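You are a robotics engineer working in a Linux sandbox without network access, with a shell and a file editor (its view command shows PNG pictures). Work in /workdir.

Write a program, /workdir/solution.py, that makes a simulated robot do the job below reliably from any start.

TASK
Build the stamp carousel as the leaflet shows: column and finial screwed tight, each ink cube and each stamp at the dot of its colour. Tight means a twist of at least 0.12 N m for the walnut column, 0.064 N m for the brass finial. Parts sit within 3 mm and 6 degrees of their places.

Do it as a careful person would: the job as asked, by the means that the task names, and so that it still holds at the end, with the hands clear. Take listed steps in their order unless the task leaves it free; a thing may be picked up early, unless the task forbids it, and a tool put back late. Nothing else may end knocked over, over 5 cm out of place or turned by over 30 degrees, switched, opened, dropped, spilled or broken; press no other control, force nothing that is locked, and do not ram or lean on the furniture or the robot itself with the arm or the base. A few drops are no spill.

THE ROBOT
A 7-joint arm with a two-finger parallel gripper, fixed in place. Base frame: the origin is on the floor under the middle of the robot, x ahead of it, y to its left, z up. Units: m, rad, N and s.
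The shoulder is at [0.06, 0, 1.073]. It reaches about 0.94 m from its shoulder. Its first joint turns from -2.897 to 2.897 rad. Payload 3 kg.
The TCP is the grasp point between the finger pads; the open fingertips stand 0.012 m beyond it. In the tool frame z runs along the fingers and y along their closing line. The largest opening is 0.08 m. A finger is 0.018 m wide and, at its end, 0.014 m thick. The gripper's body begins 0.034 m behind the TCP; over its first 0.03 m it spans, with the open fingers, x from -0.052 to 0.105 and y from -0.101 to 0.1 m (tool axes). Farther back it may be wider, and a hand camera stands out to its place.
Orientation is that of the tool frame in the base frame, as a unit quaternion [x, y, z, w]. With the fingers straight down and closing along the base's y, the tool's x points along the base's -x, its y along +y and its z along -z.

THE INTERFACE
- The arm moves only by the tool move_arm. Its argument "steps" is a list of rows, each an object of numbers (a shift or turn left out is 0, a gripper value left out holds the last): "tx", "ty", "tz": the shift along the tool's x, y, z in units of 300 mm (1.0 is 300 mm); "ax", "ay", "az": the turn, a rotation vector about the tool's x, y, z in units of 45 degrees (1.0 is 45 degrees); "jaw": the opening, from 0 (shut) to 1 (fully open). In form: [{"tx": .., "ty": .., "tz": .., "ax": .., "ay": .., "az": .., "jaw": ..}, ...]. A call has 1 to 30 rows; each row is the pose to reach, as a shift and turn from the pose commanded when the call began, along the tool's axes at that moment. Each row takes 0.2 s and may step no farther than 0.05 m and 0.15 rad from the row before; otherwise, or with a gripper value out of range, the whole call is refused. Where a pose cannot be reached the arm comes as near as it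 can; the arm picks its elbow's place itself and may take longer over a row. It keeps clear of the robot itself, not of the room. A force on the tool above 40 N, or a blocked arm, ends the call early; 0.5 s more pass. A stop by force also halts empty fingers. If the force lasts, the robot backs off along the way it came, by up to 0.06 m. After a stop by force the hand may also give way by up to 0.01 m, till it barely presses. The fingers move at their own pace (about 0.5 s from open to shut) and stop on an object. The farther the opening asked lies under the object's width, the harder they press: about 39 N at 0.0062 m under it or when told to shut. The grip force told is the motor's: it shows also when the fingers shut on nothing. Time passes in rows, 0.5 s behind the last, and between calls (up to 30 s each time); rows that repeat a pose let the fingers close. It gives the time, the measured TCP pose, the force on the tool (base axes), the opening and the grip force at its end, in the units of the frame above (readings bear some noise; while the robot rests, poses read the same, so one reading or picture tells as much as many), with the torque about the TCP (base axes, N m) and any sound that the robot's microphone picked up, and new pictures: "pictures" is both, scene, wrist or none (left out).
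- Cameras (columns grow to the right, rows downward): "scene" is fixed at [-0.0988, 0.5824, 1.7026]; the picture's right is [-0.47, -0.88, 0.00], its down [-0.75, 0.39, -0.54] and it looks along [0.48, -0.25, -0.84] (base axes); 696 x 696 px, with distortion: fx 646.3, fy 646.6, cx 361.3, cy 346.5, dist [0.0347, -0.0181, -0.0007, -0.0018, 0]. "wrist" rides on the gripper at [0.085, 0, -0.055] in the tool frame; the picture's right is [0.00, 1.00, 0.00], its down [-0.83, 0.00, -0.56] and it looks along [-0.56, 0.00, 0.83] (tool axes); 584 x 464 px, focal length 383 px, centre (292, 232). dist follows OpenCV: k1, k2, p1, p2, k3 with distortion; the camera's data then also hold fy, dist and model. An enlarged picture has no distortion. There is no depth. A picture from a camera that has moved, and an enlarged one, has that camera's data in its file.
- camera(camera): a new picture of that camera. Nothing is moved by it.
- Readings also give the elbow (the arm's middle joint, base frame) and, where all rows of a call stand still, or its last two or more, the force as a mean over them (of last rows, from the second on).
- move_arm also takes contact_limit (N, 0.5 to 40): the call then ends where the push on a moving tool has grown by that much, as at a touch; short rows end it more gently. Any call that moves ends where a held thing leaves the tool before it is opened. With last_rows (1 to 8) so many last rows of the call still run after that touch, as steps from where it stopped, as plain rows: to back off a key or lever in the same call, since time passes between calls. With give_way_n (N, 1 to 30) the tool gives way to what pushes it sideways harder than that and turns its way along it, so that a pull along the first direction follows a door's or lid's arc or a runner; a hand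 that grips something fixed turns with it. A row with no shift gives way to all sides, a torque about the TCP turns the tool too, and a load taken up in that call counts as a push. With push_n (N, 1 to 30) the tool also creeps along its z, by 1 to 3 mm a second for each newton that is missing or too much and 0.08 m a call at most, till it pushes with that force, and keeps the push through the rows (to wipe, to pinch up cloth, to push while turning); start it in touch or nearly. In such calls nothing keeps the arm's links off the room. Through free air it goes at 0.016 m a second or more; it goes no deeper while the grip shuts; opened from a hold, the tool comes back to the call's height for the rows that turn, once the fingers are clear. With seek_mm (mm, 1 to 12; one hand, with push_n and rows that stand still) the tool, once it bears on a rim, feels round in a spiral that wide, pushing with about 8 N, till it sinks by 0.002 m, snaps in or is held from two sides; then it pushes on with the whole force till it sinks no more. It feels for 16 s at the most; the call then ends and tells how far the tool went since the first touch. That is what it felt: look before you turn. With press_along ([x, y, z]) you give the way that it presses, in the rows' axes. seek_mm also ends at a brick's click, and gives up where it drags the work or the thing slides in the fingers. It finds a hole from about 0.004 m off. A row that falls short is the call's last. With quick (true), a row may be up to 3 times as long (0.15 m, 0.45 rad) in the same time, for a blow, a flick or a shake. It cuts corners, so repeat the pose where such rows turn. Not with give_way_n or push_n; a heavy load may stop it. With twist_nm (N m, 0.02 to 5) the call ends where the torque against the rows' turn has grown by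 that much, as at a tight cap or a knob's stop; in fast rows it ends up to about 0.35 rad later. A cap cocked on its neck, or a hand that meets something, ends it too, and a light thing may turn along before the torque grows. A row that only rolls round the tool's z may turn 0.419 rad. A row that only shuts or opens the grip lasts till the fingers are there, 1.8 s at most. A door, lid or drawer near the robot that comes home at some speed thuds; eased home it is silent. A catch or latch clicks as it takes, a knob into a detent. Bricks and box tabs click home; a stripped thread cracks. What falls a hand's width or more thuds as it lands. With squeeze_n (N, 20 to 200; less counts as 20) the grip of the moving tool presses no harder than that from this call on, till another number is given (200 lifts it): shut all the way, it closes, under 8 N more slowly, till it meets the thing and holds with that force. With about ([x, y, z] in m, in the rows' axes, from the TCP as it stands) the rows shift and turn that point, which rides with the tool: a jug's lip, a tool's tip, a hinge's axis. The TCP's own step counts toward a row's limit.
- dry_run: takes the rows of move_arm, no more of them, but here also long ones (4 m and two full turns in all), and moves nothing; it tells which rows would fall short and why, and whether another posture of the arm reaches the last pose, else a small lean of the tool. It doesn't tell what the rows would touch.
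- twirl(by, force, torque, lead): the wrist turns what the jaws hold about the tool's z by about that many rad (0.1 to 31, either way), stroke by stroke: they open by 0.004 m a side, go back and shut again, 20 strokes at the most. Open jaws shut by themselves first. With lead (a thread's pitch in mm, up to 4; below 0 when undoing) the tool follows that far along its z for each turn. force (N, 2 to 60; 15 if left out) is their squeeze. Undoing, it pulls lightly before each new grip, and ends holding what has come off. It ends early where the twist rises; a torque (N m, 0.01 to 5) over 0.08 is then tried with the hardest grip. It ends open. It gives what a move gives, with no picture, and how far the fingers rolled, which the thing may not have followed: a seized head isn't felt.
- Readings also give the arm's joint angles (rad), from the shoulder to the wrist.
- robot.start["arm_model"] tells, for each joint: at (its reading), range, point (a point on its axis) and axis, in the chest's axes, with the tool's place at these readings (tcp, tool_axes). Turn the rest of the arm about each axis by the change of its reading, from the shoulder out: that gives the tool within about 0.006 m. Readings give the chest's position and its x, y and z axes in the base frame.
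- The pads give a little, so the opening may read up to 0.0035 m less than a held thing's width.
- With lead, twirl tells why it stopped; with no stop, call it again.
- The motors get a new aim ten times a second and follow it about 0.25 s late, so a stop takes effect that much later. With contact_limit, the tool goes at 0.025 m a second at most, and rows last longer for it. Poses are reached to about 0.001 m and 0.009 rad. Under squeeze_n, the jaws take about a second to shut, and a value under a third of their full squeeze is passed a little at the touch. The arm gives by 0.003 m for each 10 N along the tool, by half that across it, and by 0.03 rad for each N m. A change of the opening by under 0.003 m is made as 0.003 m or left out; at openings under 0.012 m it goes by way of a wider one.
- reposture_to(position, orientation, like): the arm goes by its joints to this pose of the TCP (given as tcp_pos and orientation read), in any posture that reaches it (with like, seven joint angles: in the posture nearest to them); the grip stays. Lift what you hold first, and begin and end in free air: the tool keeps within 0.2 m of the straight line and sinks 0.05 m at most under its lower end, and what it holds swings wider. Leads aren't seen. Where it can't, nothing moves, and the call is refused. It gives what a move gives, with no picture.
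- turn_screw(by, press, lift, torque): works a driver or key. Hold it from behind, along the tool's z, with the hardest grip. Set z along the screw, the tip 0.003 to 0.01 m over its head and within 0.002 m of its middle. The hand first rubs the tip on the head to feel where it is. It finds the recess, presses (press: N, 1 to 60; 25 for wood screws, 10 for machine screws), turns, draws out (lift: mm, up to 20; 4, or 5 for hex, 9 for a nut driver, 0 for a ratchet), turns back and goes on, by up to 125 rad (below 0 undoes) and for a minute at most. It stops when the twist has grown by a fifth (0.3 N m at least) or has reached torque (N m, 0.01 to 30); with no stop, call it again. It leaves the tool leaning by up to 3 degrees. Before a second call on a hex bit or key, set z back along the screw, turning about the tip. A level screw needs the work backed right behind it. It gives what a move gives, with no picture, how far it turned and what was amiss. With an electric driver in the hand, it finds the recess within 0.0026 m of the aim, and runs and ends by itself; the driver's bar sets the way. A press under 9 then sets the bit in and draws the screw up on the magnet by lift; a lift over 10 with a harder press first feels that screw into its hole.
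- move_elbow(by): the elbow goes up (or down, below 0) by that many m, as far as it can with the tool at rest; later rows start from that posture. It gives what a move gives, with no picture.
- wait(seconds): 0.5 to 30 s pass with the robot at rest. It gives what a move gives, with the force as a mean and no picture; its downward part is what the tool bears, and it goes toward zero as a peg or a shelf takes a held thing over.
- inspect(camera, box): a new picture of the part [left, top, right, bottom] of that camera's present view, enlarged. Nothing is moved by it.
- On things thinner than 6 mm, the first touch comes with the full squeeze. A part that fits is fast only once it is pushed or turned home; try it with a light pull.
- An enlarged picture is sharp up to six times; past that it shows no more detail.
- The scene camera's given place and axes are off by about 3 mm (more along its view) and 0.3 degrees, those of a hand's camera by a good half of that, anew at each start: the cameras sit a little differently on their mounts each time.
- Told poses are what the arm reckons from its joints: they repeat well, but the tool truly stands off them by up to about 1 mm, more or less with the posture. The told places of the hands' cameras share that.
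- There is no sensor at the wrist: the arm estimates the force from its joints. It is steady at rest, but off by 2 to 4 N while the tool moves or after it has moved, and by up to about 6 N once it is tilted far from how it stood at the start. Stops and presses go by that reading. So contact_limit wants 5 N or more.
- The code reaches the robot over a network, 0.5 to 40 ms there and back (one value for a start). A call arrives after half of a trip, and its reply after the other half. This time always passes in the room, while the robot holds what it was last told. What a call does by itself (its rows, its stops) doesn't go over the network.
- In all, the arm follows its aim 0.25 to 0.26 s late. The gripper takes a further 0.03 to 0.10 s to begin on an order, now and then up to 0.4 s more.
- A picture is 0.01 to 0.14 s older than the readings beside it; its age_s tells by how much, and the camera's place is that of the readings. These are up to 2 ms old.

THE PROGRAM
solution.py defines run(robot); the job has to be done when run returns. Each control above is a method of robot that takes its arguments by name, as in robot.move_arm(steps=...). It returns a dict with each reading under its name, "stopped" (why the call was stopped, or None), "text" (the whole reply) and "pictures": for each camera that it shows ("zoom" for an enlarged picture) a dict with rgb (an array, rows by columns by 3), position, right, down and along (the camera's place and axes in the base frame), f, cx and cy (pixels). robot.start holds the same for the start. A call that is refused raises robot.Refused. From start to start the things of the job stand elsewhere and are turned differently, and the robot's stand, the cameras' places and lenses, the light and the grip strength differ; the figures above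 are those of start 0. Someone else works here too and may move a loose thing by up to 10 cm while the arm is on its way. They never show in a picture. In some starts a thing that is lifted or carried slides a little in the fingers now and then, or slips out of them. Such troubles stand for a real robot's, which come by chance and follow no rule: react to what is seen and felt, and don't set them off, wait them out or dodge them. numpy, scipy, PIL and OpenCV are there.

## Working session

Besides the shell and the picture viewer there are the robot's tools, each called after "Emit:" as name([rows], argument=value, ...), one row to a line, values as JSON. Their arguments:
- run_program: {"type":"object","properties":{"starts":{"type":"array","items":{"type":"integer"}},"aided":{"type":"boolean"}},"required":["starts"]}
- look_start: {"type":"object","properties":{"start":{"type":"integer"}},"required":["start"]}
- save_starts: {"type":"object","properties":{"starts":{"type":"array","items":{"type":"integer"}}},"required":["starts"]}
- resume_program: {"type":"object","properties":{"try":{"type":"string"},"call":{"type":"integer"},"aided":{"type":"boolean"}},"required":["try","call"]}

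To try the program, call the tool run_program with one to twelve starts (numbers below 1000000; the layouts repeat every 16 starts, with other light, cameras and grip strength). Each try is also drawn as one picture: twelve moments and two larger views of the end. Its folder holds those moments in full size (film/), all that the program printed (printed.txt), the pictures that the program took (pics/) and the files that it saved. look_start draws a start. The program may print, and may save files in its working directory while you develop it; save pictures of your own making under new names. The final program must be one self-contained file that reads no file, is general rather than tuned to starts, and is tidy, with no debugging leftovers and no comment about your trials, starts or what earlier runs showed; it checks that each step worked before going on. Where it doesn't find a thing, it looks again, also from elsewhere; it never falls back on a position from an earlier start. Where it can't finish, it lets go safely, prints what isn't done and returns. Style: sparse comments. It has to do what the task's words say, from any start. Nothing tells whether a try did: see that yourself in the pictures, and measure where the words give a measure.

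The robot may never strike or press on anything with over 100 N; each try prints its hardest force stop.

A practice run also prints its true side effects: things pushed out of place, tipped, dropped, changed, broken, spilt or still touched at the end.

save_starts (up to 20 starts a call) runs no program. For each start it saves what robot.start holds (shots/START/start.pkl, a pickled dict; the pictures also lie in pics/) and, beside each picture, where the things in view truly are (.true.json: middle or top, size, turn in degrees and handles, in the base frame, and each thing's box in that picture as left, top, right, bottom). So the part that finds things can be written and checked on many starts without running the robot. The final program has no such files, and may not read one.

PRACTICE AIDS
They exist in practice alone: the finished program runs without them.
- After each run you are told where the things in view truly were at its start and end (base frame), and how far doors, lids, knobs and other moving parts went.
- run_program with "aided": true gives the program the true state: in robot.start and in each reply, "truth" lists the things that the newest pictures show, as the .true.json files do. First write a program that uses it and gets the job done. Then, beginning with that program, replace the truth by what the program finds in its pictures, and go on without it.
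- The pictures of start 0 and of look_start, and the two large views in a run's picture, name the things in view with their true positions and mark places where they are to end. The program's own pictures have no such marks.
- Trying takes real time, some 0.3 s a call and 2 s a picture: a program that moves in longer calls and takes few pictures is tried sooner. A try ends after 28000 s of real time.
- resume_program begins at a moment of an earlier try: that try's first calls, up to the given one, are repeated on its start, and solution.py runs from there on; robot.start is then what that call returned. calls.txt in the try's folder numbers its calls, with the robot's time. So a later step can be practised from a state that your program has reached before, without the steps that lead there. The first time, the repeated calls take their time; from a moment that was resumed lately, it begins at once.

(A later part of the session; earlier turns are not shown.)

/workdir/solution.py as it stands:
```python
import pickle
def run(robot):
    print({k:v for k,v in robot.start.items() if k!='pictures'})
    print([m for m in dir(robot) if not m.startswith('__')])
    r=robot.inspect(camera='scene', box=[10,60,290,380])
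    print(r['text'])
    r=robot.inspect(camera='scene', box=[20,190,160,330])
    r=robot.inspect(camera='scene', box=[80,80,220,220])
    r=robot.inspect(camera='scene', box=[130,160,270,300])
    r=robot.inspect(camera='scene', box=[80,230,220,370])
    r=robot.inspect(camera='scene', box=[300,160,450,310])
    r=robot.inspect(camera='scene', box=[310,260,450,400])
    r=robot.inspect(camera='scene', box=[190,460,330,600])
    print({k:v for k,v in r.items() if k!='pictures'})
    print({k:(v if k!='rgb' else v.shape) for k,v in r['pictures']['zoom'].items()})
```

View /workdir/dev/leaf.png

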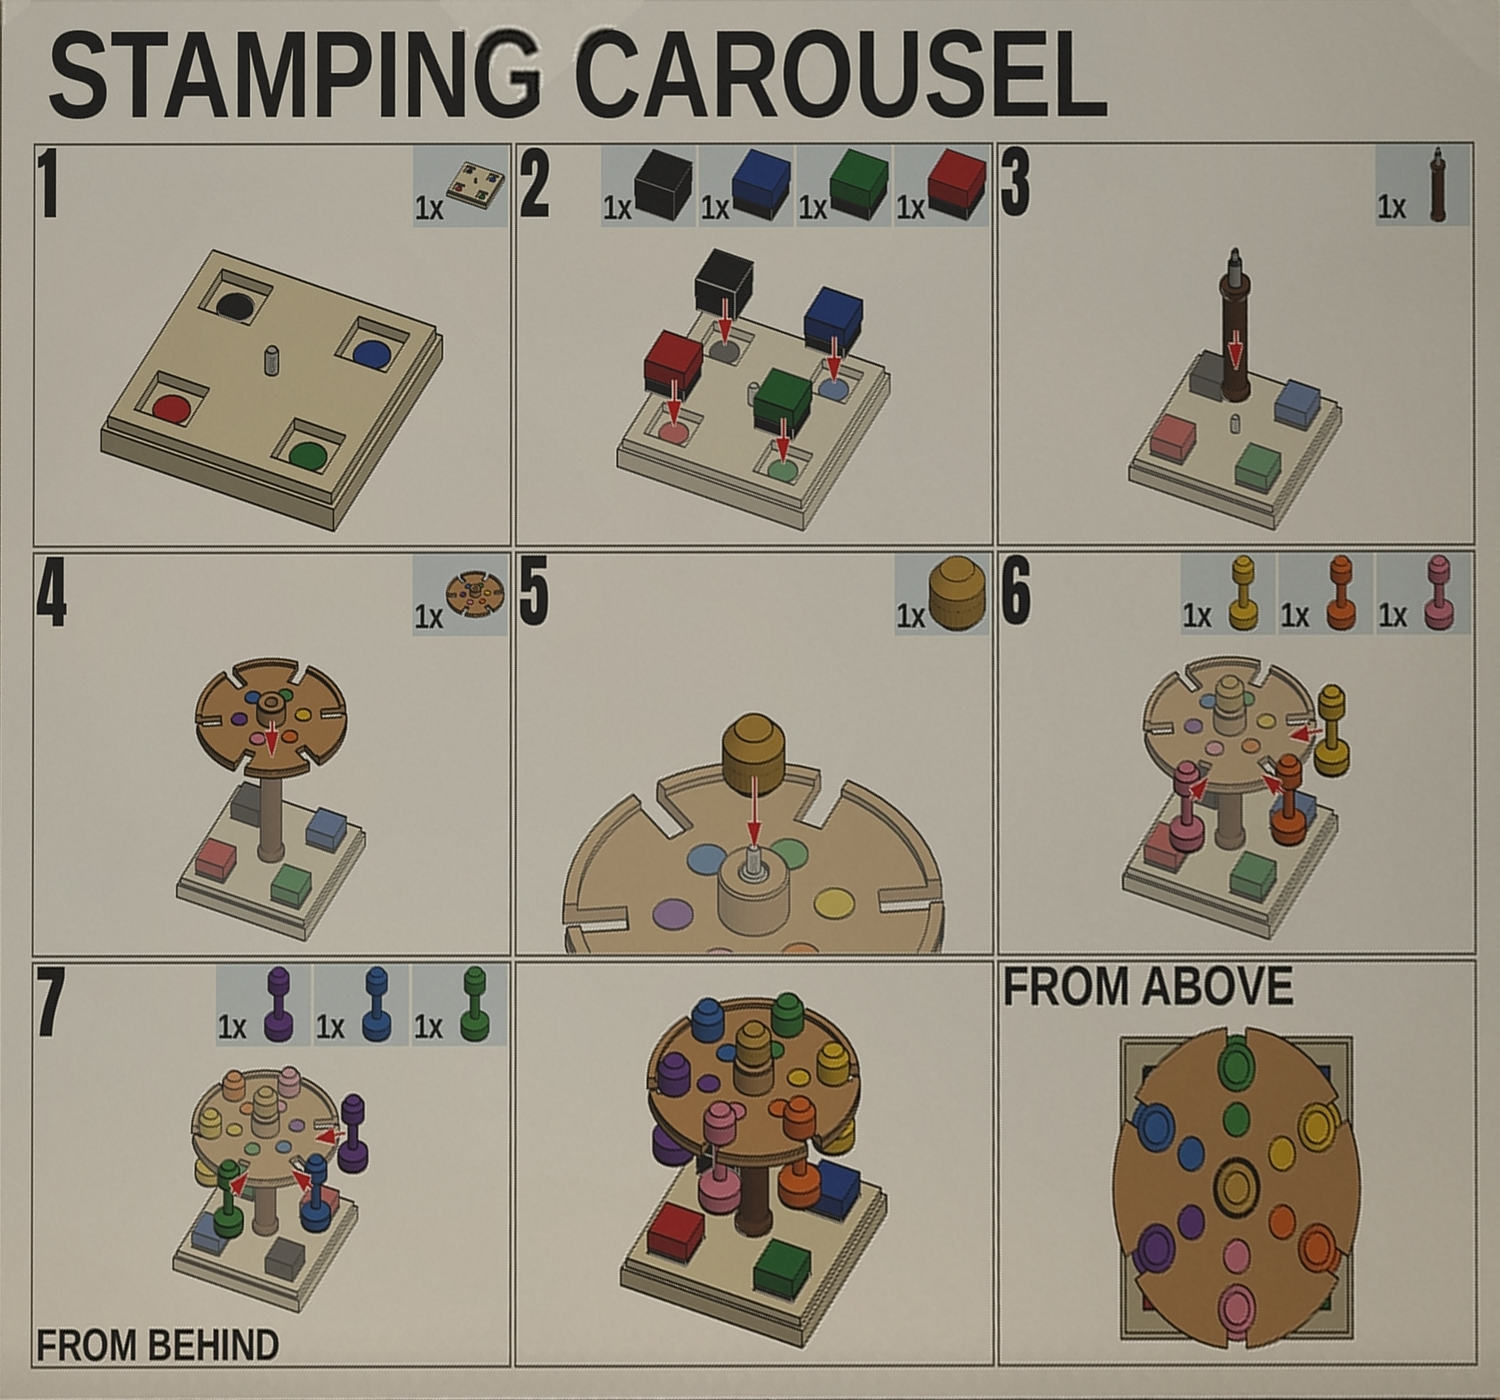

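View /workdir/dev/all.png

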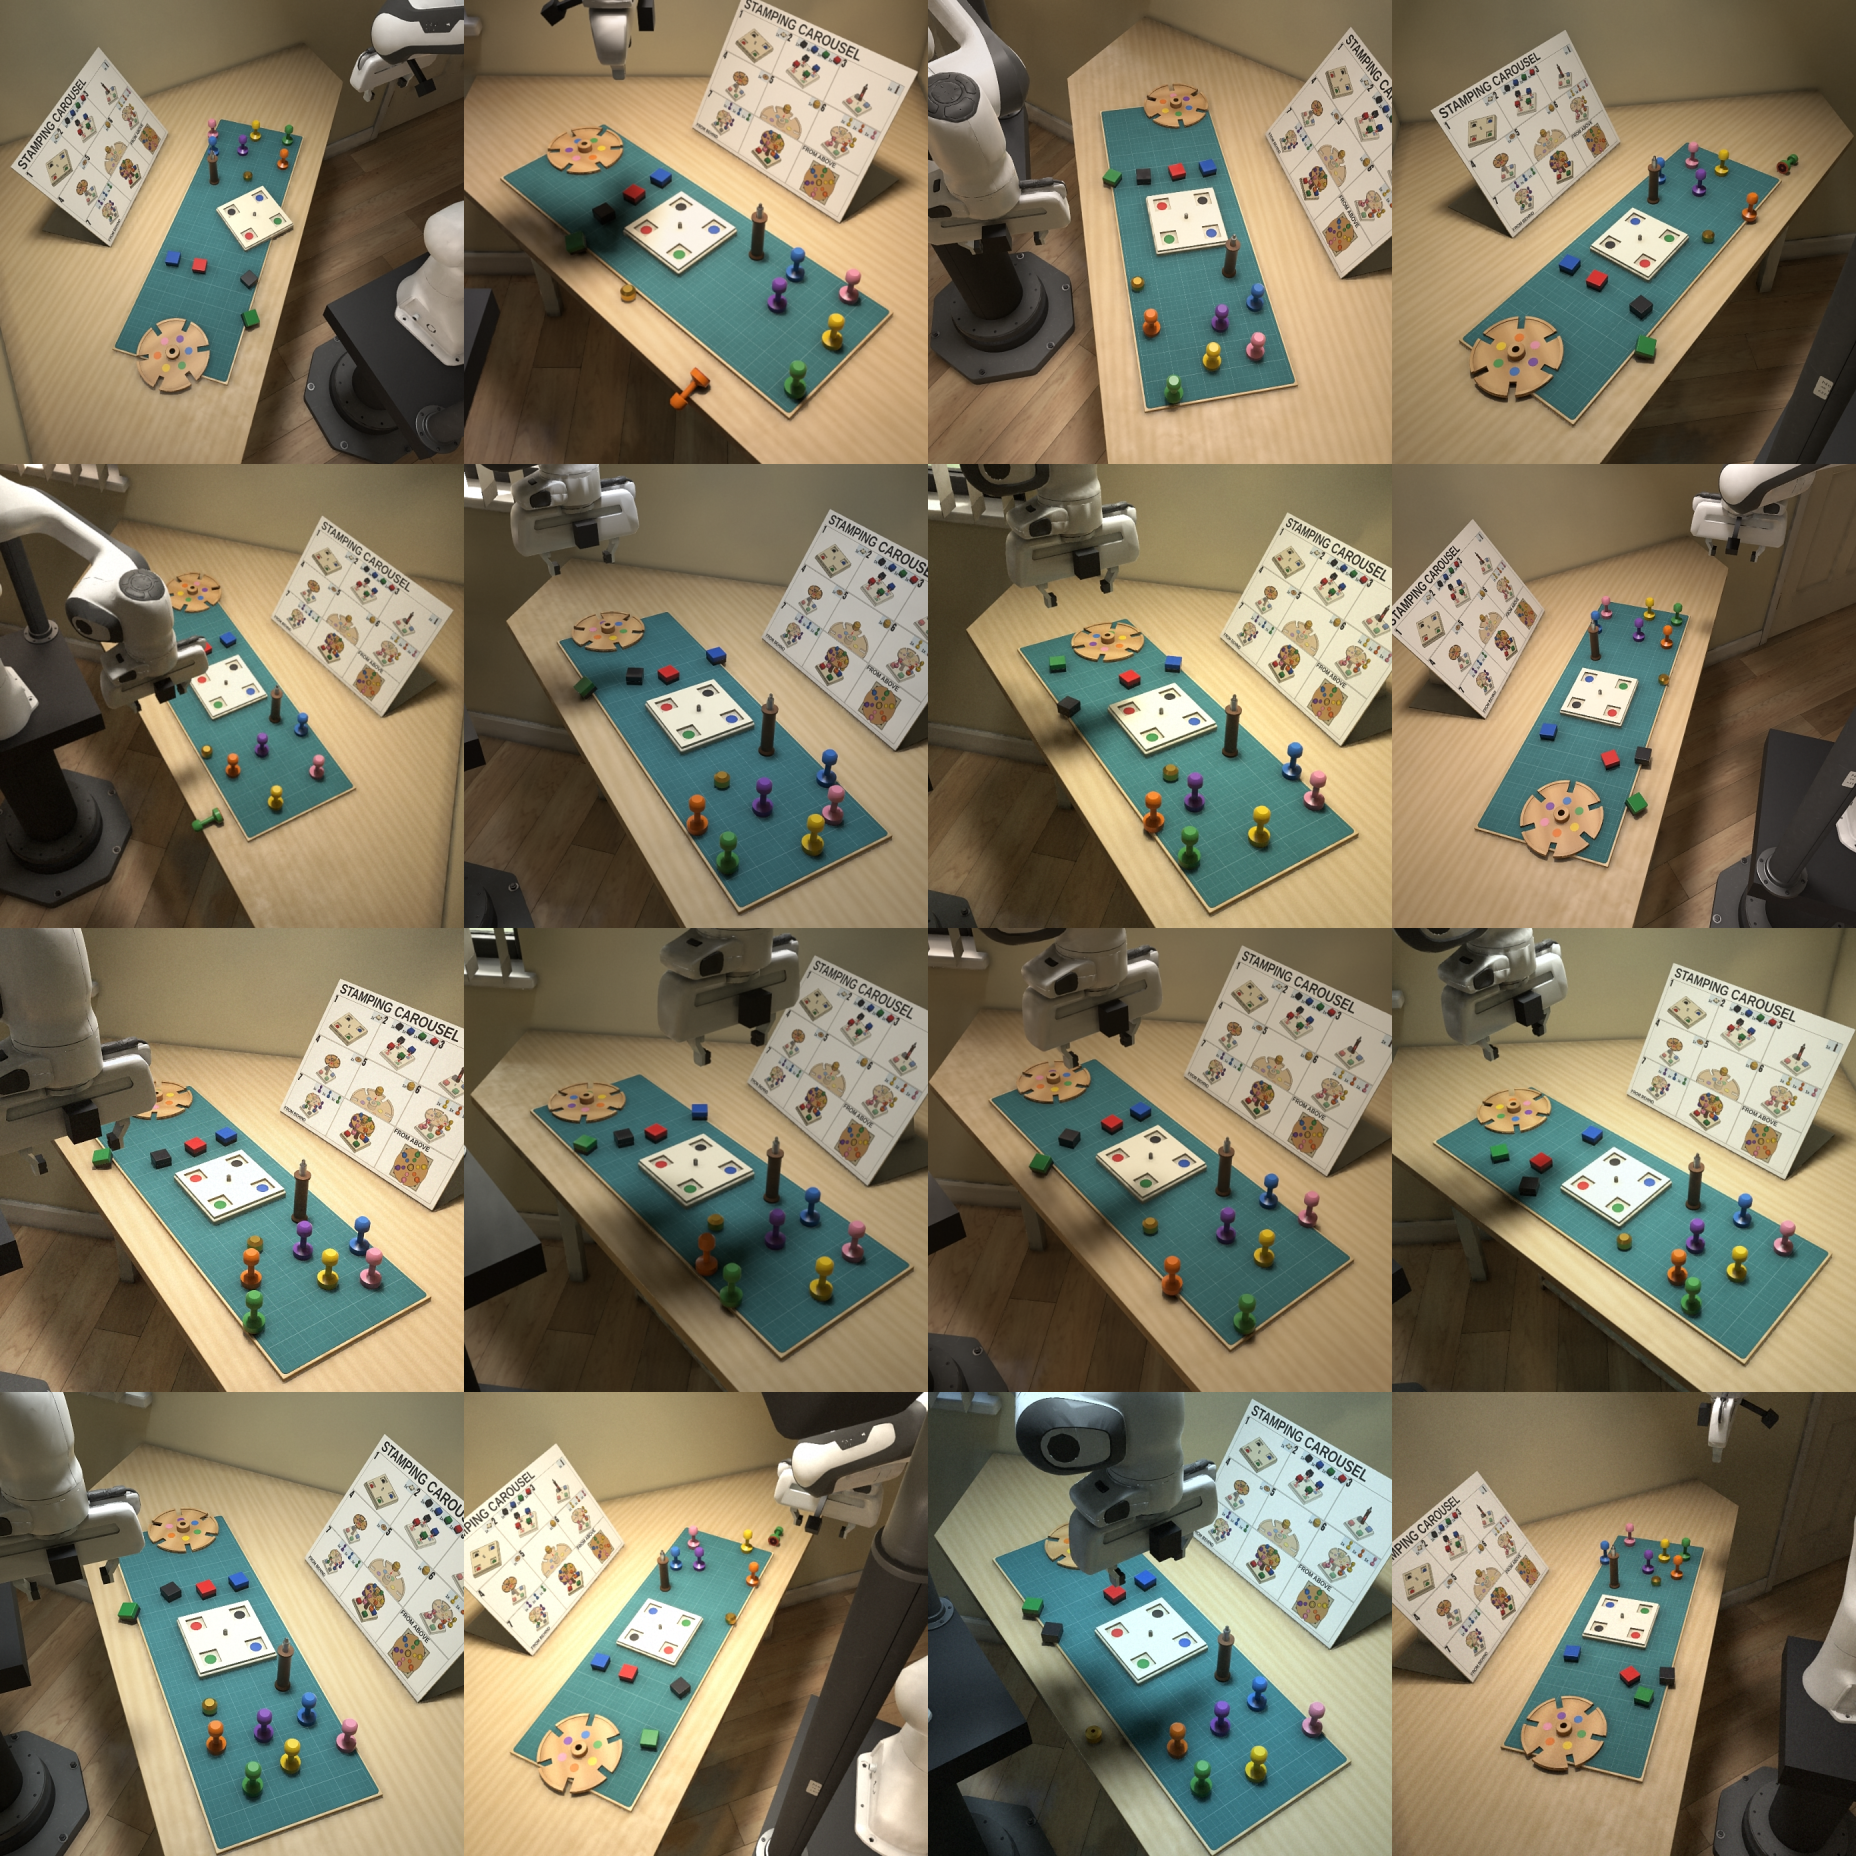

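```bash
cd /workdir; cat > dev/lib0.py <<'E'
import numpy as np, pickle, time
from scipy.spatial.transform import Rotation as Rot
def down(yaw, tilt=0.0):
    c,s=np.cos(yaw),np.sin(yaw)
    R=np.array([[c,s,0],[s,-c,0],[0,0,-1.]])
    return R@Rot.from_rotvec([0,tilt,0]).as_matrix()
class Arm:
    def __init__(s,robot):
        s.robot=robot; s.take(robot.start); s.cp,s.cR=s.p.copy(),s.R.copy(); s.n=0; s.log=[]
    def take(s,r):
        s.r=r
        if 'tcp_pos' in r:
            s.p=np.array(r['tcp_pos']); s.R=Rot.from_quat(r['orientation']).as_matrix(); s.q=np.array(r['joint angles'])
        return r
    def sync(s): s.cp,s.cR=s.p.copy(),s.R.copy()
    def go(s,p,R=None,jaw=None,step=0.045,rstep=0.14,hold=0,**kw):
        p=np.array(p,float); R=s.cR if R is None else R
        p0,R0=s.cp.copy(),s.cR.copy(); rv=Rot.from_matrix(R0.T@R).as_rotvec()
        n=max(1,int(np.ceil(max(np.linalg.norm(p-p0)/step,np.linalg.norm(rv)/rstep))))
        poses=[(p0+(p-p0)*k/n,R0@Rot.from_rotvec(rv*k/n).as_matrix()) for k in range(1,n+1)]
        poses+= [poses[-1]]*hold
        while poses:
            part,poses=poses[:30],poses[30:]
            rows=[]
            for pp,RR in part:
                t=s.cR.T@(pp-s.cp)/0.3; a=Rot.from_matrix(s.cR.T@RR).as_rotvec()/(np.pi/4)
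                row=dict(zip(('tx','ty','tz','ax','ay','az'),map(float,np.r_[t,a])))
                if jaw is not None: row['jaw']=jaw/0.08
                rows.append(row)
            r=s.take(s.robot.move_arm(steps=rows,**{'pictures':'none',**kw}))
            s.cp,s.cR=part[-1]
            if r['stopped']: s.sync(); break
        return r
    def show(s,tag=''):
        r=s.r
        print(tag,'t',r['clock'],'p',s.p,'err mm',np.round((s.p-s.cp)*1e3,2),'rot',np.round(Rot.from_matrix(s.R@s.cR.T).as_rotvec(),4),'F',r['contact_force'],'T',r['torque'],'op',r['opening'],r['gripper_force'],'q',np.round(s.q,2),r['stopped'])
    def pic(s,tag,cam='wrist',box=None):
        r=s.robot.inspect(camera=cam,box=box) if box is not None else s.robot.camera(camera=cam)
        pic=r['pictures']['zoom' if box is not None else cam]
        s.log.append(dict(tag=tag,pic=pic,p=s.p,R=s.R,truth=r.get('truth')))
        return pic
    def save(s,name='log.pkl'): pickle.dump(s.log,open(name,'wb'))
    def zoom(s,tag,pt,rad,cam='wrist'):
        c=s.p+s.R@[0.085,0,-0.055]; al=s.R@[-.5616,0,.8274]; dn=s.R@[-.8274,0,-.5616]; rt=s.R[:,1]
        d=np.array(pt)-c; z=d@al; u=292+383*(d@rt)/z; v=232+383*(d@dn)/z; h=383*rad/z
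        return s.pic(tag,cam,[int(max(0,u-h*1.26)),int(max(0,v-h)),int(min(584,u+h*1.26)),int(min(464,v+h))])
    def view(s,pt,yaw,dist,tilt=0.0):
        R=down(yaw,tilt); al=R@[-.5616,0,.8274]
        p=np.array(pt)-al*dist-R@[0.085,0,-0.055]
        return s.go(p,R,hold=2)
def truth(r): return {t['name']:t for t in r['truth']}
E
cat dev/lib0.py - > solution.py <<'E'
def run(robot):
    a=Arm(robot); T=truth(robot.start)
    a.go(a.p+[0,0,0.02]); a.show('up'); print(a.r['text'])
    def tour(name,rad,dist,yaws,tilt=0.0):
        c=np.array(T[name]['centre'])
        for y in yaws:
            a.view(c,y,dist,tilt); a.show(name); a.zoom(name,c,rad)
    tour('carousel foot',0.11,0.30,[np.pi,np.pi/2,0.1,np.pi/2,np.pi,1.5*np.pi-0.1])
    tour('notched wheel',0.09,0.30,[np.pi+0.4,np.pi/2+0.4,0.5,np.pi/2+0.4])
    tour('red ink cube',0.035,0.26,[np.pi/2,np.pi])
    tour('walnut column',0.07,0.30,[np.pi,np.pi/2],-0.4)
    tour('brass finial',0.035,0.28,[np.pi/2,np.pi],-0.4)
    tour('orange flower stamp',0.045,0.28,[np.pi/2],-0.4)
    tour('green flower stamp',0.045,0.28,[np.pi],-0.4)
    a.pic('full'); a.pic('scene','scene')
    a.save()
E
```

```text
(no output)
```

Emit:
run_program(starts=[15], aided=true)

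```text
start 15: the program ran to its end; ended at 55 s after 39 calls; force stops 0; side effects: none; picture: runs/003_start15/film.png
truly, at the start (base frame, m): carousel foot middle [0.546, -0.064, 0.764], turned -90.0 degrees; red ink cube middle [0.482, 0.102, 0.759], turned 142.0 degrees; green ink cube middle [0.441, 0.146, 0.759], turned -96.0 degrees; blue ink cube middle [0.621, 0.071, 0.759], turned -82.0 degrees; black ink cube middle [0.408, 0.08, 0.759], turned 102.0 degrees; notched wheel middle [0.568, 0.257, 0.759], turned 91.0 degrees; pink flower stamp middle [0.62, -0.402, 0.781], turned -26.0 degrees; orange flower stamp middle [0.456, -0.279, 0.781], turned -90.0 degrees; yellow flower stamp middle [0.505, -0.347, 0.781], turned 143.0 degrees; green flower stamp middle [0.451, -0.369, 0.781], turned -90.0 degrees; blue flower stamp middle [0.661, -0.296, 0.781], turned -166.0 degrees; purple flower stamp middle [0.536, -0.284, 0.781], turned -90.0 degrees; walnut column middle [0.606, -0.199, 0.811], turned -90.0 degrees; brass finial middle [0.503, -0.234, 0.759], turned 5.0 degrees; teal craft board middle [0.536, -0.064, 0.751], turned -90.0 degrees
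truly, at the end (base frame, m): carousel foot middle [0.546, -0.064, 0.764], turned -90.0 degrees; red ink cube middle [0.482, 0.102, 0.759], turned 142.0 degrees; green ink cube middle [0.441, 0.146, 0.759], turned -96.0 degrees; blue ink cube middle [0.621, 0.071, 0.759], turned -82.0 degrees; black ink cube middle [0.408, 0.08, 0.759], turned 102.0 degrees; notched wheel middle [0.568, 0.257, 0.759], turned 91.0 degrees; pink flower stamp middle [0.62, -0.402, 0.781], turned -26.0 degrees; orange flower stamp middle [0.456, -0.279, 0.781], turned -90.0 degrees; yellow flower stamp middle [0.505, -0.347, 0.781], turned 143.0 degrees; green flower stamp middle [0.451, -0.369, 0.781], turned -90.0 degrees; blue flower stamp middle [0.661, -0.296, 0.781], turned -166.0 degrees; purple flower stamp middle [0.536, -0.284, 0.781], turned -90.0 degrees; walnut column middle [0.606, -0.199, 0.811], turned -90.0 degrees; brass finial middle [0.503, -0.234, 0.759], turned 5.0 degrees; teal craft board middle [0.536, -0.064, 0.751], turned -90.0 degrees
0.0024  0.0948] F [0.7, -0.5, 1.6] T [0.11, -0.01, -0.1] op 0.08 0.0 q [ 2.08  1.23 -1.72  2.41  1.23  1.42 -0.83] None
notched wheel t 25.6 p [0.4951 0.3286 0.9524] err mm [-40.39  -5.29   0.18] rot [0.0011 0.0017 0.093 ] F [0.8, -0.2, 1.4] T [0.19, 0.06, -0.04] op 0.08 0.1 q [ 1.97  1.37 -1.68  2.1   1.34  1.56  0.94] None
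notched wheel t 28.1 p [0.5838 0.3068 0.9519] err mm [-57.46   9.78  -0.32] rot [-0.0024  0.0015  0.362 ] F [-0.4, -0.5, 0.6] T [0.15, -0.1, 0.07] op 0.08 0.0 q [ 1.66  1.58 -1.76  1.87  1.53  1.76  2.07] None
notched wheel t 31.2 p [0.4719 0.3038 0.9523] err mm [-63.59 -30.09   0.08] rot [ 0.005  -0.0033  0.3607] F [1.0, 0.5, 1.3] T [0.15, 0.0, -0.06] op 0.08 0.0 q [ 2.05  1.35 -1.7   2.22  1.32  1.53  0.63] None
red ink cube t 33.1 p [0.4818 0.1248 0.9191] err mm [-2.000e-01 -3.822e+01 -2.000e-02] rot [ 0.     -0.0028  0.3626] F [-0.4, -1.2, 1.1] T [0.19, 0.14, 0.01] op 0.08 0.0 q [ 1.88  1.37 -1.68  2.47  1.36  1.48  0.62] None
red ink cube t 36.5 p [0.446  0.0467 0.9194] err mm [ 25.02 -55.3    0.28] rot [ 0.004  -0.002   0.3619] F [0.4, -0.1, 1.4] T [0.09, -0.11, 0.04] op 0.08 0.1 q [ 1.88  1.22 -1.72  2.63  1.28  1.33 -1.1 ] None
walnut column t 39.6 p [ 0.584  -0.2223  0.9557] err mm [130.13 -23.3   -0.76] rot [0.001  0.0008 0.3594] F [0.7, -0.5, 1.1] T [-0.08, 0.02, 0.05] op 0.08 0.1 q [ 0.91  0.97 -1.55  2.21  1.5   1.24 -1.71] None
walnut column t 43.6 p [ 0.6724 -0.027   0.9564] err mm [ 6.640e+01  1.987e+01 -6.000e-02] rot [-3.800e-03 -2.000e-04  3.641e-01] F [0.5, -0.9, 0.3] T [-0.05, 0.08, -0.13] op 0.08 0.0 q [ 1.29  1.41 -1.58  1.98  1.21  1.18  0.57] None
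brass finial t 45.2 p [ 0.5944 -0.1125  0.8934] err mm [ 91.4  -13.84  -0.19] rot [-0.0007 -0.001   0.3599] F [-0.4, -0.6, 0.4] T [0.09, -0.07, 0.15] op 0.08 0.0 q [ 1.31  1.42 -1.47  2.25  1.39  1.01  0.32] None
brass finial t 48.5 p [ 0.5152 -0.2868  0.8937] err mm [ 1.4754e+02 -5.2800e+01  1.1000e-01] rot [-0.0029 -0.0012  0.3585] F [0.7, -0.8, 1.2] T [0.05, 0.13, -0.11] op 0.08 0.1 q [ 0.74  1.14 -1.5   2.29  1.68  1.37 -1.95] None
orange flower stamp t 51.8 p [ 0.5662 -0.1709  0.9154] err mm [110.2  -27.24  -0.19] rot [-0.0024  0.0012  0.3639] F [-0.1, -1.2, 1.4] T [0.11, -0.21, 0.21] op 0.08 0.2 q [ 1.24  1.4  -1.52  2.32  1.41  1.02  0.16] None
green flower stamp t 55.2 p [ 0.5145 -0.4311  0.9159] err mm [198.84 -62.1    0.31] rot [-0.0029  0.0008  0.3586] F [-0.2, -0.6, 1.2] T [0.18, -0.04, -0.03] op 0.08 0.1 q [ 0.29  1.14 -1.43  1.94  1.58  1.45 -2.  ] None
```

```bash
cd /workdir; head -22 runs/003_start15/printed.txt | cut -c1-260; ls runs/003_start15; python3 - <<'E'
import cv2,numpy as np,glob
f=sorted(glob.glob('runs/003_start15/film/*.png')); print(cv2.imread(f[0]).shape)
import pickle
L=pickle.load(open('runs/003_start15/log.pkl','rb'))
ims=[cv2.resize(l['pic']['rgb'][...,::-1],(292,232),interpolation=cv2.INTER_AREA) for l in L]
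cv2.imwrite('dev/t.png',np.vstack([np.hstack(ims[i*5:i*5+5]) for i in range(4)]))
print([l['pic']['rgb'].shape for l in L])
E
```

```text
up t 0.7 p [ 0.3877 -0.2995  1.1151] err mm [0.1 0.5 0.2] rot [-0.    -0.002  0.   ] F [-0.9, -0.5, 0.8] T [0.11, -0.05, -0.05] op 0.08 0.1 q [ 0.13 -0.5  -0.76  2.31 -0.36  1.22 -0.44] None
clock: 0.7
tcp_pos: [0.3877, -0.2995, 1.1151]
orientation: [0.001, 1.0, 0.0, 0.001]
contact_force: [-0.9, -0.5, 0.8]
torque: [0.11, -0.05, -0.05]
opening: 0.08
gripper_force: 0.1
joint angles: [0.131, -0.496, -0.764, 2.309, -0.356, 1.223, -0.443]
elbow: [-0.0291, -0.069, 1.3792]
joints allow a turn about the tool's z of: [2.793, -3.665]
chest position: [-0.0001, 0.0001, 1.073]
chest axes: [[1.0, 0.0, 0.0], [0.0, 1.0, 0.0], [0.0, 0.0, 1.0]]
carousel foot t 3.0 p [ 0.4615 -0.0637  0.957 ] err mm [-1.02  0.3  -0.22] rot [ 0.002 -0.    -0.002] F [0.1, -0.6, 1.5] T [0.02, 0.03, -0.05] op 0.08 0.1 q [ 0.36 -0.28 -0.53  2.66 -0.21  0.73 -0.  ] None
carousel foot t 6.4 p [0.5458 0.0193 0.9576] err mm [-0.2  -0.18  0.38] rot [ 0.0014  0.0014 -0.    ] F [0.1, 0.4, 1.2] T [0.05, -0.02, 0.01] op 0.08 0.0 q [ 0.33 -0.02 -0.29  2.41 -0.    0.75  1.61] None
carousel foot t 9.9 p [ 0.6244 -0.05    0.9574] err mm [-4.66  5.67  0.18] rot [0.0018 0.0041 0.0924] F [-0.3, 0.2, 0.7] T [0.1, 0.06, -0.17] op 0.08 0.0 q [ 1.15  1.55 -1.76  2.01  1.47  1.73  2.08] None
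carousel foot t 13.0 p [0.534  0.0168 0.9578] err mm [-12.    -2.68   0.58] rot [ 0.0014 -0.0042  0.0948] F [-0.3, -1.2, 1.5] T [0.23, -0.03, 0.14] op 0.08 0.1 q [ 1.54  1.36 -1.74  2.34  1.31  1.54  0.67] None
carousel foot t 16.4 p [ 0.4586 -0.0744  0.9572] err mm [ -3.92 -10.4   -0.02] rot [0.004 0.004 0.094] F [0.2, 0.0, 0.5] T [0.07, 0.0, -0.14] op 0.08 0.2 q [ 1.55  1.18 -1.8   2.56  1.16  1.37 -1.1 ] None
carousel foot t 19.5 p [ 0.5414 -0.1502  0.9571] err mm [ 3.73 -3.14 -0.12] rot [0.0001 0.0028 0.0929] F [1.0, -0.5, 0.5] T [0.09, 0.07, 0.1] op 0.08 0.1 q [ 1.18  0.86 -1.59  2.27  0.98  1.15 -2.54] None
notched wheel t 22.2 p [0.4605 0.2161 0.9518] err mm [-30.61  -8.39  -0.42] rot [-0.0016 -0.0024  0.0948] F [0.7, -0.5, 1.6] T [0.11, -0.01, -0.1] op 0.08 0.0 q [ 2.08  1.23 -1.72  2.41  1.23  1.42 -0.83] None
notched wheel t 25.6 p [0.4951 0.3286 0.9524] err mm [-40.39  -5.29   0.18] rot [0.0011 0.0017 0.093 ] F [0.8, -0.2, 1.4] T [0.19, 0.06, -0.04] op 0.08 0.1 q [ 1.97  1.37 -1.68  2.1   1.34  1.56  0.94] None
notched wheel t 28.1 p [0.5838 0.3068 0.9519] err mm [-57.46   9.78  -0.32] rot [-0.0024  0.0015  0.362 ] F [-0.4, -0.5, 0.6] T [0.15, -0.1, 0.07] op 0.08 0.0 q [ 1.66  1.58 -1.76  1.87  1.53  1.76  2.07] None
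calls.txt
film
film.png
log.pkl
pics
printed.txt
solution.py
(400, 640, 3)
[(464, 584, 3), (464, 584, 3), (464, 584, 3), (464, 584, 3), (464, 584, 3), (464, 584, 3), (464, 584, 3), (464, 584, 3), (464, 584, 3), (464, 584, 3), (464, 584, 3), (464, 584, 3), (464, 584, 3), (464, 584, 3), (464, 584, 3), (464, 584, 3), (464, 584, 3), (464, 584, 3), (464, 584, 3), (696, 696, 3)]
```

View /workdir/dev/t.png

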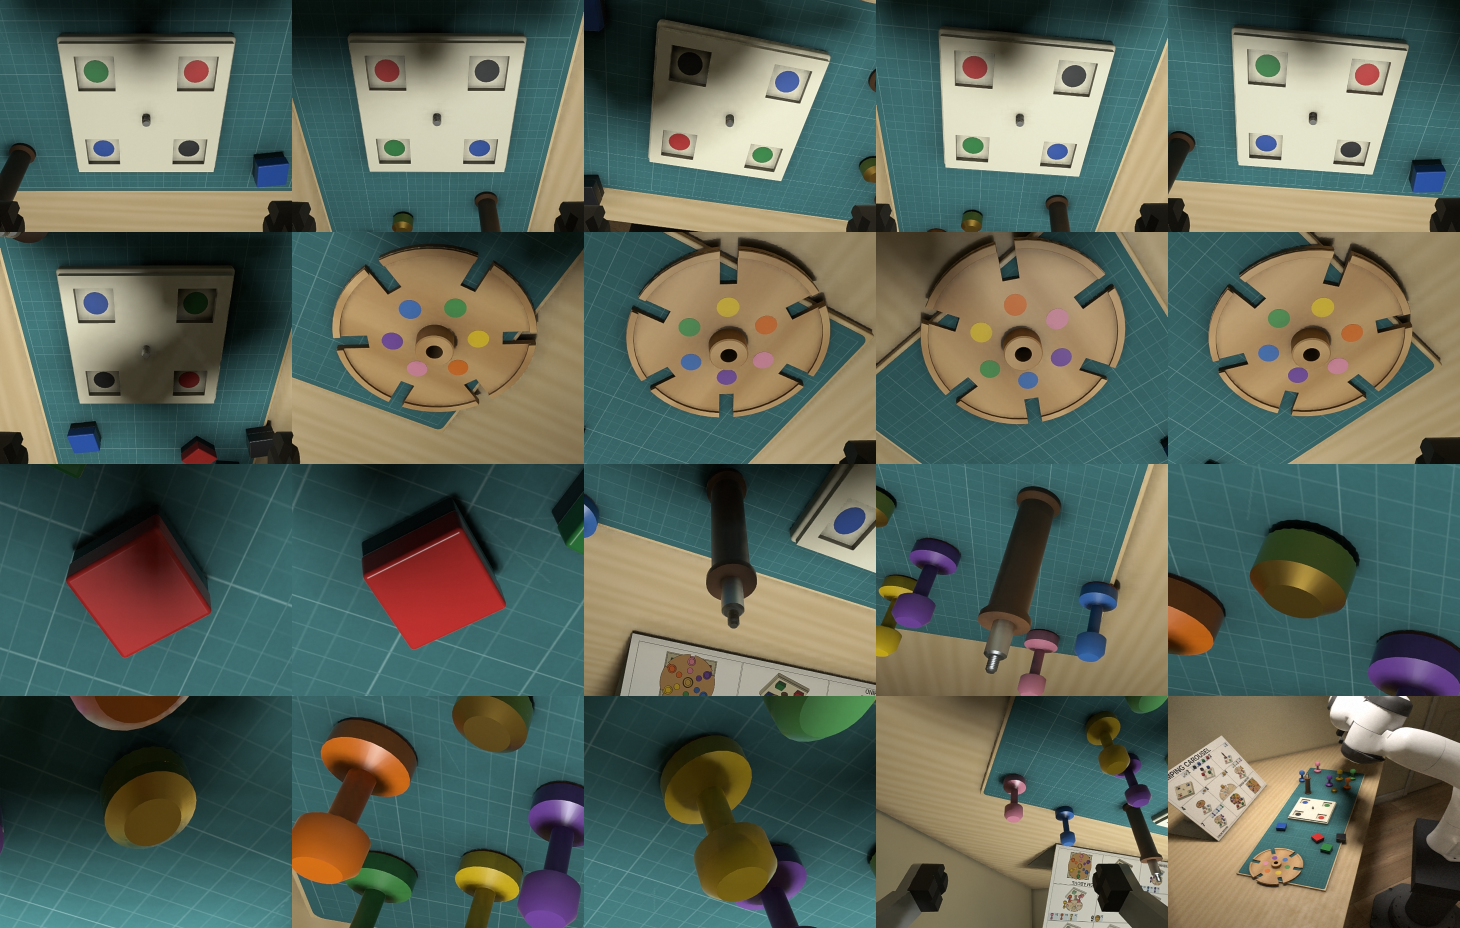

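```bash
cd /workdir; python3 - <<'E'
import re
s=open('dev/lib0.py').read()
s=s.replace("""        print(tag,'t',r['clock']""","""        print(tag,'t',r['clock']""").replace("np.round(s.q,2),r['stopped'])","np.round(s.q,2),r['stopped'],file=LOG,flush=True)")
s=s.replace("def down(","LOG=open('log.txt','w')\ndef down(",1)
open('dev/lib0.py','w').write(s)
E
cat dev/lib0.py - > solution.py <<'E'
def run(robot):
    a=Arm(robot); T=truth(robot.start)
    def tour(name,rad,dist,yaws,tilt=0.0,dz=0):
        c=np.array(T[name]['centre'])+[0,0,dz]; az=np.arctan2(c[1],c[0]-.06)
        for y in yaws:
            a.view(c,az+y,dist,tilt); a.show(name); a.zoom(name,c,rad)
    def up(z=1.0): a.go([a.p[0],a.p[1],z],a.cR)
    for k in range(3):
        r=robot.wait(seconds=1.0); a.pic('scene','scene'); 
        print([t for t in a.log[-1]['truth'] if 'orange' in t['name']])
    tour('carousel foot',0.10,0.27,[3.14,1.7,3.14,4.5,5.9,4.5],0.2)
    tour('carousel foot',0.10,0.27,[3.14],-0.35)
    tour('carousel foot',0.02,0.27,[3.14],-0.35)
    up()
    tour('notched wheel',0.09,0.25,[3.14,1.7,3.14,4.5,5.9,4.5],0.2)
    tour('notched wheel',0.06,0.22,[3.14],-0.45)
    tour('blue ink cube',0.03,0.22,[3.14,4.5],-0.45)
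    tour('red ink cube',0.03,0.22,[4.5,3.14,1.9],0.0)
    up()
    tour('walnut column',0.07,0.30,[1.9,3.14,4.4],-0.45)
    tour('walnut column',0.025,0.22,[4.4,3.14,1.9],-0.45,0.045)
    tour('brass finial',0.02,0.25,[1.9,3.14,4.4],-0.45)
    tour('green flower stamp',0.04,0.22,[4.4,3.14,1.9],-0.45)
    tour('yellow flower stamp',0.04,0.22,[1.9,3.14],-0.45)
    a.save()
E
```

```text
(no output)
```

Emit:
run_program(starts=[1], aided=true)

```text
start 1: the program crashed; ended at 86 s after 72 calls; force stops 0; side effects: none; picture: runs/004_start1/film.png
truly, at the start (base frame, m): carousel foot middle [0.482, 0.342, 0.764], turned -44.0 degrees; red ink cube middle [0.389, 0.44, 0.759], turned -36.0 degrees; green ink cube middle [0.295, 0.311, 0.757], turned -170.0 degrees; blue ink cube middle [0.437, 0.49, 0.759], turned -36.0 degrees; black ink cube middle [0.336, 0.386, 0.759], turned -50.0 degrees; notched wheel middle [0.271, 0.592, 0.759], turned -25.0 degrees; pink flower stamp middle [0.769, 0.195, 0.781], turned -53.0 degrees; orange flower stamp middle [0.507, 0.017, 0.747], turned -100.0 degrees; yellow flower stamp middle [0.73, 0.103, 0.781], turned -165.0 degrees; green flower stamp middle [0.664, 0.018, 0.781], turned -2.0 degrees; blue flower stamp middle [0.684, 0.242, 0.781], turned -44.0 degrees; purple flower stamp middle [0.649, 0.175, 0.781], turned -23.0 degrees; walnut column middle [0.62, 0.291, 0.811], turned -44.0 degrees; brass finial middle [0.399, 0.201, 0.75], turned -88.0 degrees; teal craft board middle [0.475, 0.335, 0.751], turned -44.0 degrees
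truly, at the end (base frame, m): carousel foot middle [0.482, 0.342, 0.764], turned -44.0 degrees; red ink cube middle [0.389, 0.44, 0.759], turned -36.0 degrees; green ink cube middle [0.295, 0.311, 0.757], turned -170.0 degrees; black ink cube middle [0.336, 0.386, 0.759], turned -50.0 degrees; notched wheel middle [0.271, 0.592, 0.759], turned -25.0 degrees; pink flower stamp middle [0.769, 0.195, 0.781], turned -53.0 degrees; orange flower stamp middle [0.507, 0.017, 0.747], turned -100.0 degrees; yellow flower stamp middle [0.73, 0.103, 0.781], turned -165.0 degrees; green flower stamp middle [0.664, 0.018, 0.781], turned -2.0 degrees; blue flower stamp middle [0.684, 0.242, 0.781], turned -44.0 degrees; purple flower stamp middle [0.649, 0.175, 0.781], turned -23.0 degrees; walnut column middle [0.62, 0.291, 0.811], turned -44.0 degrees; brass finial middle [0.399, 0.201, 0.75], turned -88.0 degrees; teal craft board middle [0.475, 0.335, 0.751], turned -44.0 degrees; leaflet middle [0.708, 0.599, 0.873], turned -47.0 degrees
[{'name': 'orange flower stamp', 'centre': [0.507, 0.017, 0.747], 'size': [0.032, 0.032, 0.064], 'yaw': -100.0, 'tilt': 112, 'foot_top_z': [0.717, 0.777]}]
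[{'name': 'orange flower stamp', 'centre': [0.507, 0.017, 0.747], 'size': [0.032, 0.032, 0.064], 'yaw': -100.0, 'tilt': 112, 'foot_top_z': [0.717, 0.777]}]
[{'name': 'orange flower stamp', 'centre': [0.507, 0.017, 0.747], 'size': [0.032, 0.032, 0.064], 'yaw': -100.0, 'tilt': 112, 'foot_top_z': [0.717, 0.777]}]
Traceback (most recent call last):
  File "solution.py", line 75, in run
    tour('green flower stamp',0.04,0.22,[4.4,3.14,1.9],-0.45)
    ~~~~^^^^^^^^^^^^^^^^^^^^^^^^^^^^^^^^^^^^^^^^^^^^^^^^^^^^^
  File "solution.py", line 58, in tour
    a.view(c,az+y,dist,tilt); a.show(name); a.zoom(name,c,rad)
                                            ~~~~~~^^^^^^^^^^^^
  File "solution.py", line 47, in zoom
    return s.pic(tag,cam,[int(max(0,u-h*1.26)),int(max(0,v-h)),int(min(584,u+h*1.26)),int(min(464,v+h))])
           ~~~~~^^^^^^^^^^^^^^^^^^^^^^^^^^^^^^^^^^^^^^^^^^^^^^^^^^^^^^^^^^^^^^^^^^^^^^^^^^^^^^^^^^^^^^^^^
  File "solution.py", line 39, in pic
    r=s.robot.inspect(camera=cam,box=box) if box is not None else s.robot.camera(camera=cam)
      ~~~~~~~~~~~~~~~^^^^^^^^^^^^^^^^^^^^
Refused: 958 is not a number from 0 to 584
```

```bash
cd /workdir; cut -c1-230 runs/004_start1/log.txt | sed 's/F \[.*q /q /' | awk 'NR%3==0 || NR>27'; ls runs/004_start1/pics | wc -l; cat runs/004_start1/pics/010_zoom.json; echo; grep -h -A3 leaflet shots/*/pics/*.true.json | python3 -c "
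import sys,re
for m in re.finditer(r'\{\"name\": \"leaflet[^}]*\}',sys.stdin.read()): print(m.group(0))" | head -5; for s in 0 1 2 3 4 5; do cat shots/$s/pics/000_wrist.json | sed 's/.*"f"/"f"/'; cat shots/$s/pics/000_scene.json | sed 's/.*"f"/ "f"/'; echo; done
python3 - <<'E'
import cv2,numpy as np,glob
f=sorted(glob.glob('/workdir/runs/004_start1/pics/*zoom.png')); print(len(f))
ims=[cv2.imread(f[i]) for i in (7,14,16,21,24,27)]
cv2.imwrite('/workdir/dev/t.png',np.vstack([np.hstack(ims[i*3:i*3+3]) for i in range(2)]))
E
```

```text
carousel foot t 13.1 p [0.4574 0.322  0.9424] err mm [0.17 0.01 0.12] rot [-0.      0.0019  0.0008] q [ 0.69  0.17 -0.01  2.18  0.    1.   -0.  ] None
carousel foot t 21.9 p [0.4963 0.3134 0.9428] err mm [-0.09 -0.19  0.52] rot [-0.      0.0023 -0.0027] q [ 0.64  0.16  0.03  2.21 -0.27  0.83 -1.18] None
notched wheel t 29.9 p [0.2619 0.5697 0.9189] err mm [-0.96  0.41  0.07] rot [-0.0029 -0.001   0.0013] q [ 0.9   0.48  0.37  1.81 -0.18  1.09  0.12] None
notched wheel t 39.1 p [0.291  0.5794 0.9194] err mm [-0.51  0.11  0.57] rot [ 0.0008 -0.0002 -0.0009] q [ 0.79  0.48  0.49  1.87 -0.51  0.96 -1.03] None
notched wheel t 48.3 p [0.2405 0.5077 0.857 ] err mm [-0.16  0.4   0.39] rot [ 0.0023 -0.0046 -0.001 ] q [ 1.26  0.32 -0.1   2.51 -0.34 -0.15  0.29] None
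red ink cube t 54.7 p [0.4144 0.4108 0.8863] err mm [ 0.09 -0.12  0.27] rot [-0.0026 -0.001  -0.0013] q [-0.27  0.63  1.15  2.19 -0.81  0.84 -0.88] None
walnut column t 63.5 p [0.505  0.4011 0.9493] err mm [0.15 0.14 0.63] rot [0.0006 0.0022 0.0011] q [ 0.39  0.36  0.48  1.97 -0.74  1.02  2.07] None
walnut column t 70.5 p [0.6345 0.2025 0.9538] err mm [-0.44  0.22  0.19] rot [0.002  0.0053 0.0014] q [ 0.69  0.36 -0.48  1.96  0.77  0.99 -1.99] None
brass finial t 78.6 p [0.3106 0.276  0.8629] err mm [-0.21 -0.25  0.26] rot [ 0.0017 -0.0018  0.0012] q [ 2.66  0.48 -1.54  2.79  0.1   0.45  1.72] None
brass finial t 80.0 p [0.3066 0.2272 0.8627] err mm [7.420e+00 8.517e+01 6.000e-02] rot [ 0.0035  0.0037 -0.7858] q [ 2.86  0.42 -1.89  3.03 -0.28  0.09  1.5 ] None
brass finial t 80.8 p [0.3068 0.2273 0.8628] err mm [-117.82  139.37    0.16] rot [-4.0000e-04  4.5000e-03 -2.0481e+00] q [ 2.86  0.42 -1.89  3.03 -0.27  0.09  1.5 ] None
green flower stamp t 81.5 p [0.3068 0.2273 0.8628] err mm [-332.11  295.7   -15.81] rot [-7.0000e-04  3.1000e-03 -1.5451e+00] q [ 2.86  0.42 -1.89  3.03 -0.27  0.09  1.5 ] None
green flower stamp t 84.3 p [0.3882 0.2941 0.8626] err mm [-185.87  278.64  -16.01] rot [-7.700e-03  1.500e-03 -1.535e+00] q [ 2.18  0.85 -1.3   2.34  0.59  1.01  1.91] None
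green flower stamp t 86.2 p [0.4473 0.2558 0.8629] err mm [-185.09  153.57  -15.71] rot [ 0.0058  0.0061 -1.1105] q [ 1.9   1.72 -1.63  2.06  1.29  1.94  2.07] None
72

"f": 383.3, "cx": 292.0, "cy": 232.0, "age_s": 0.046} "f": 646.3, "cx": 361.3, "cy": 346.5, "fy": 646.6, "dist": [0.0347, -0.0181, -0.0007, -0.0018, 0], "model": "radial", "age_s": 0.09}
"f": 383.3, "cx": 292.0, "cy": 232.0, "age_s": 0.05} "f": 948.6, "cx": 361.3, "cy": 346.5, "fy": 949.1, "dist": [0.0347, -0.0181, -0.0007, -0.0018, 0], "model": "radial", "age_s": 0.048}
"f": 383.3, "cx": 292.0, "cy": 232.0, "age_s": 0.017} "f": 846.8, "cx": 361.3, "cy": 346.5, "fy": 847.2, "dist": [0.0347, -0.0181, -0.0007, -0.0018, 0], "model": "radial", "age_s": 0.099}
"f": 383.3, "cx": 292.0, "cy": 232.0, "age_s": 0.035} "f": 814.5, "cx": 361.3, "cy": 346.5, "fy": 814.9, "dist": [0.0347, -0.0181, -0.0007, -0.0018, 0], "model": "radial", "age_s": 0.026}
"f": 383.3, "cx": 292.0, "cy": 232.0, "age_s": 0.086} "f": 948.6, "cx": 361.3, "cy": 346.5, "fy": 949.1, "dist": [0.0347, -0.0181, -0.0007, -0.0018, 0], "model": "radial", "age_s": 0.097}
"f": 383.3, "cx": 292.0, "cy": 232.0, "age_s": 0.075} "f": 944.6, "cx": 361.3, "cy": 346.5, "fy": 945.0, "dist": [0.0347, -0.0181, -0.0007, -0.0018, 0], "model": "radial", "age_s": 0.089}
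31cat: runs/004_start1/pics/010_zoom.json: No such file or directory
```

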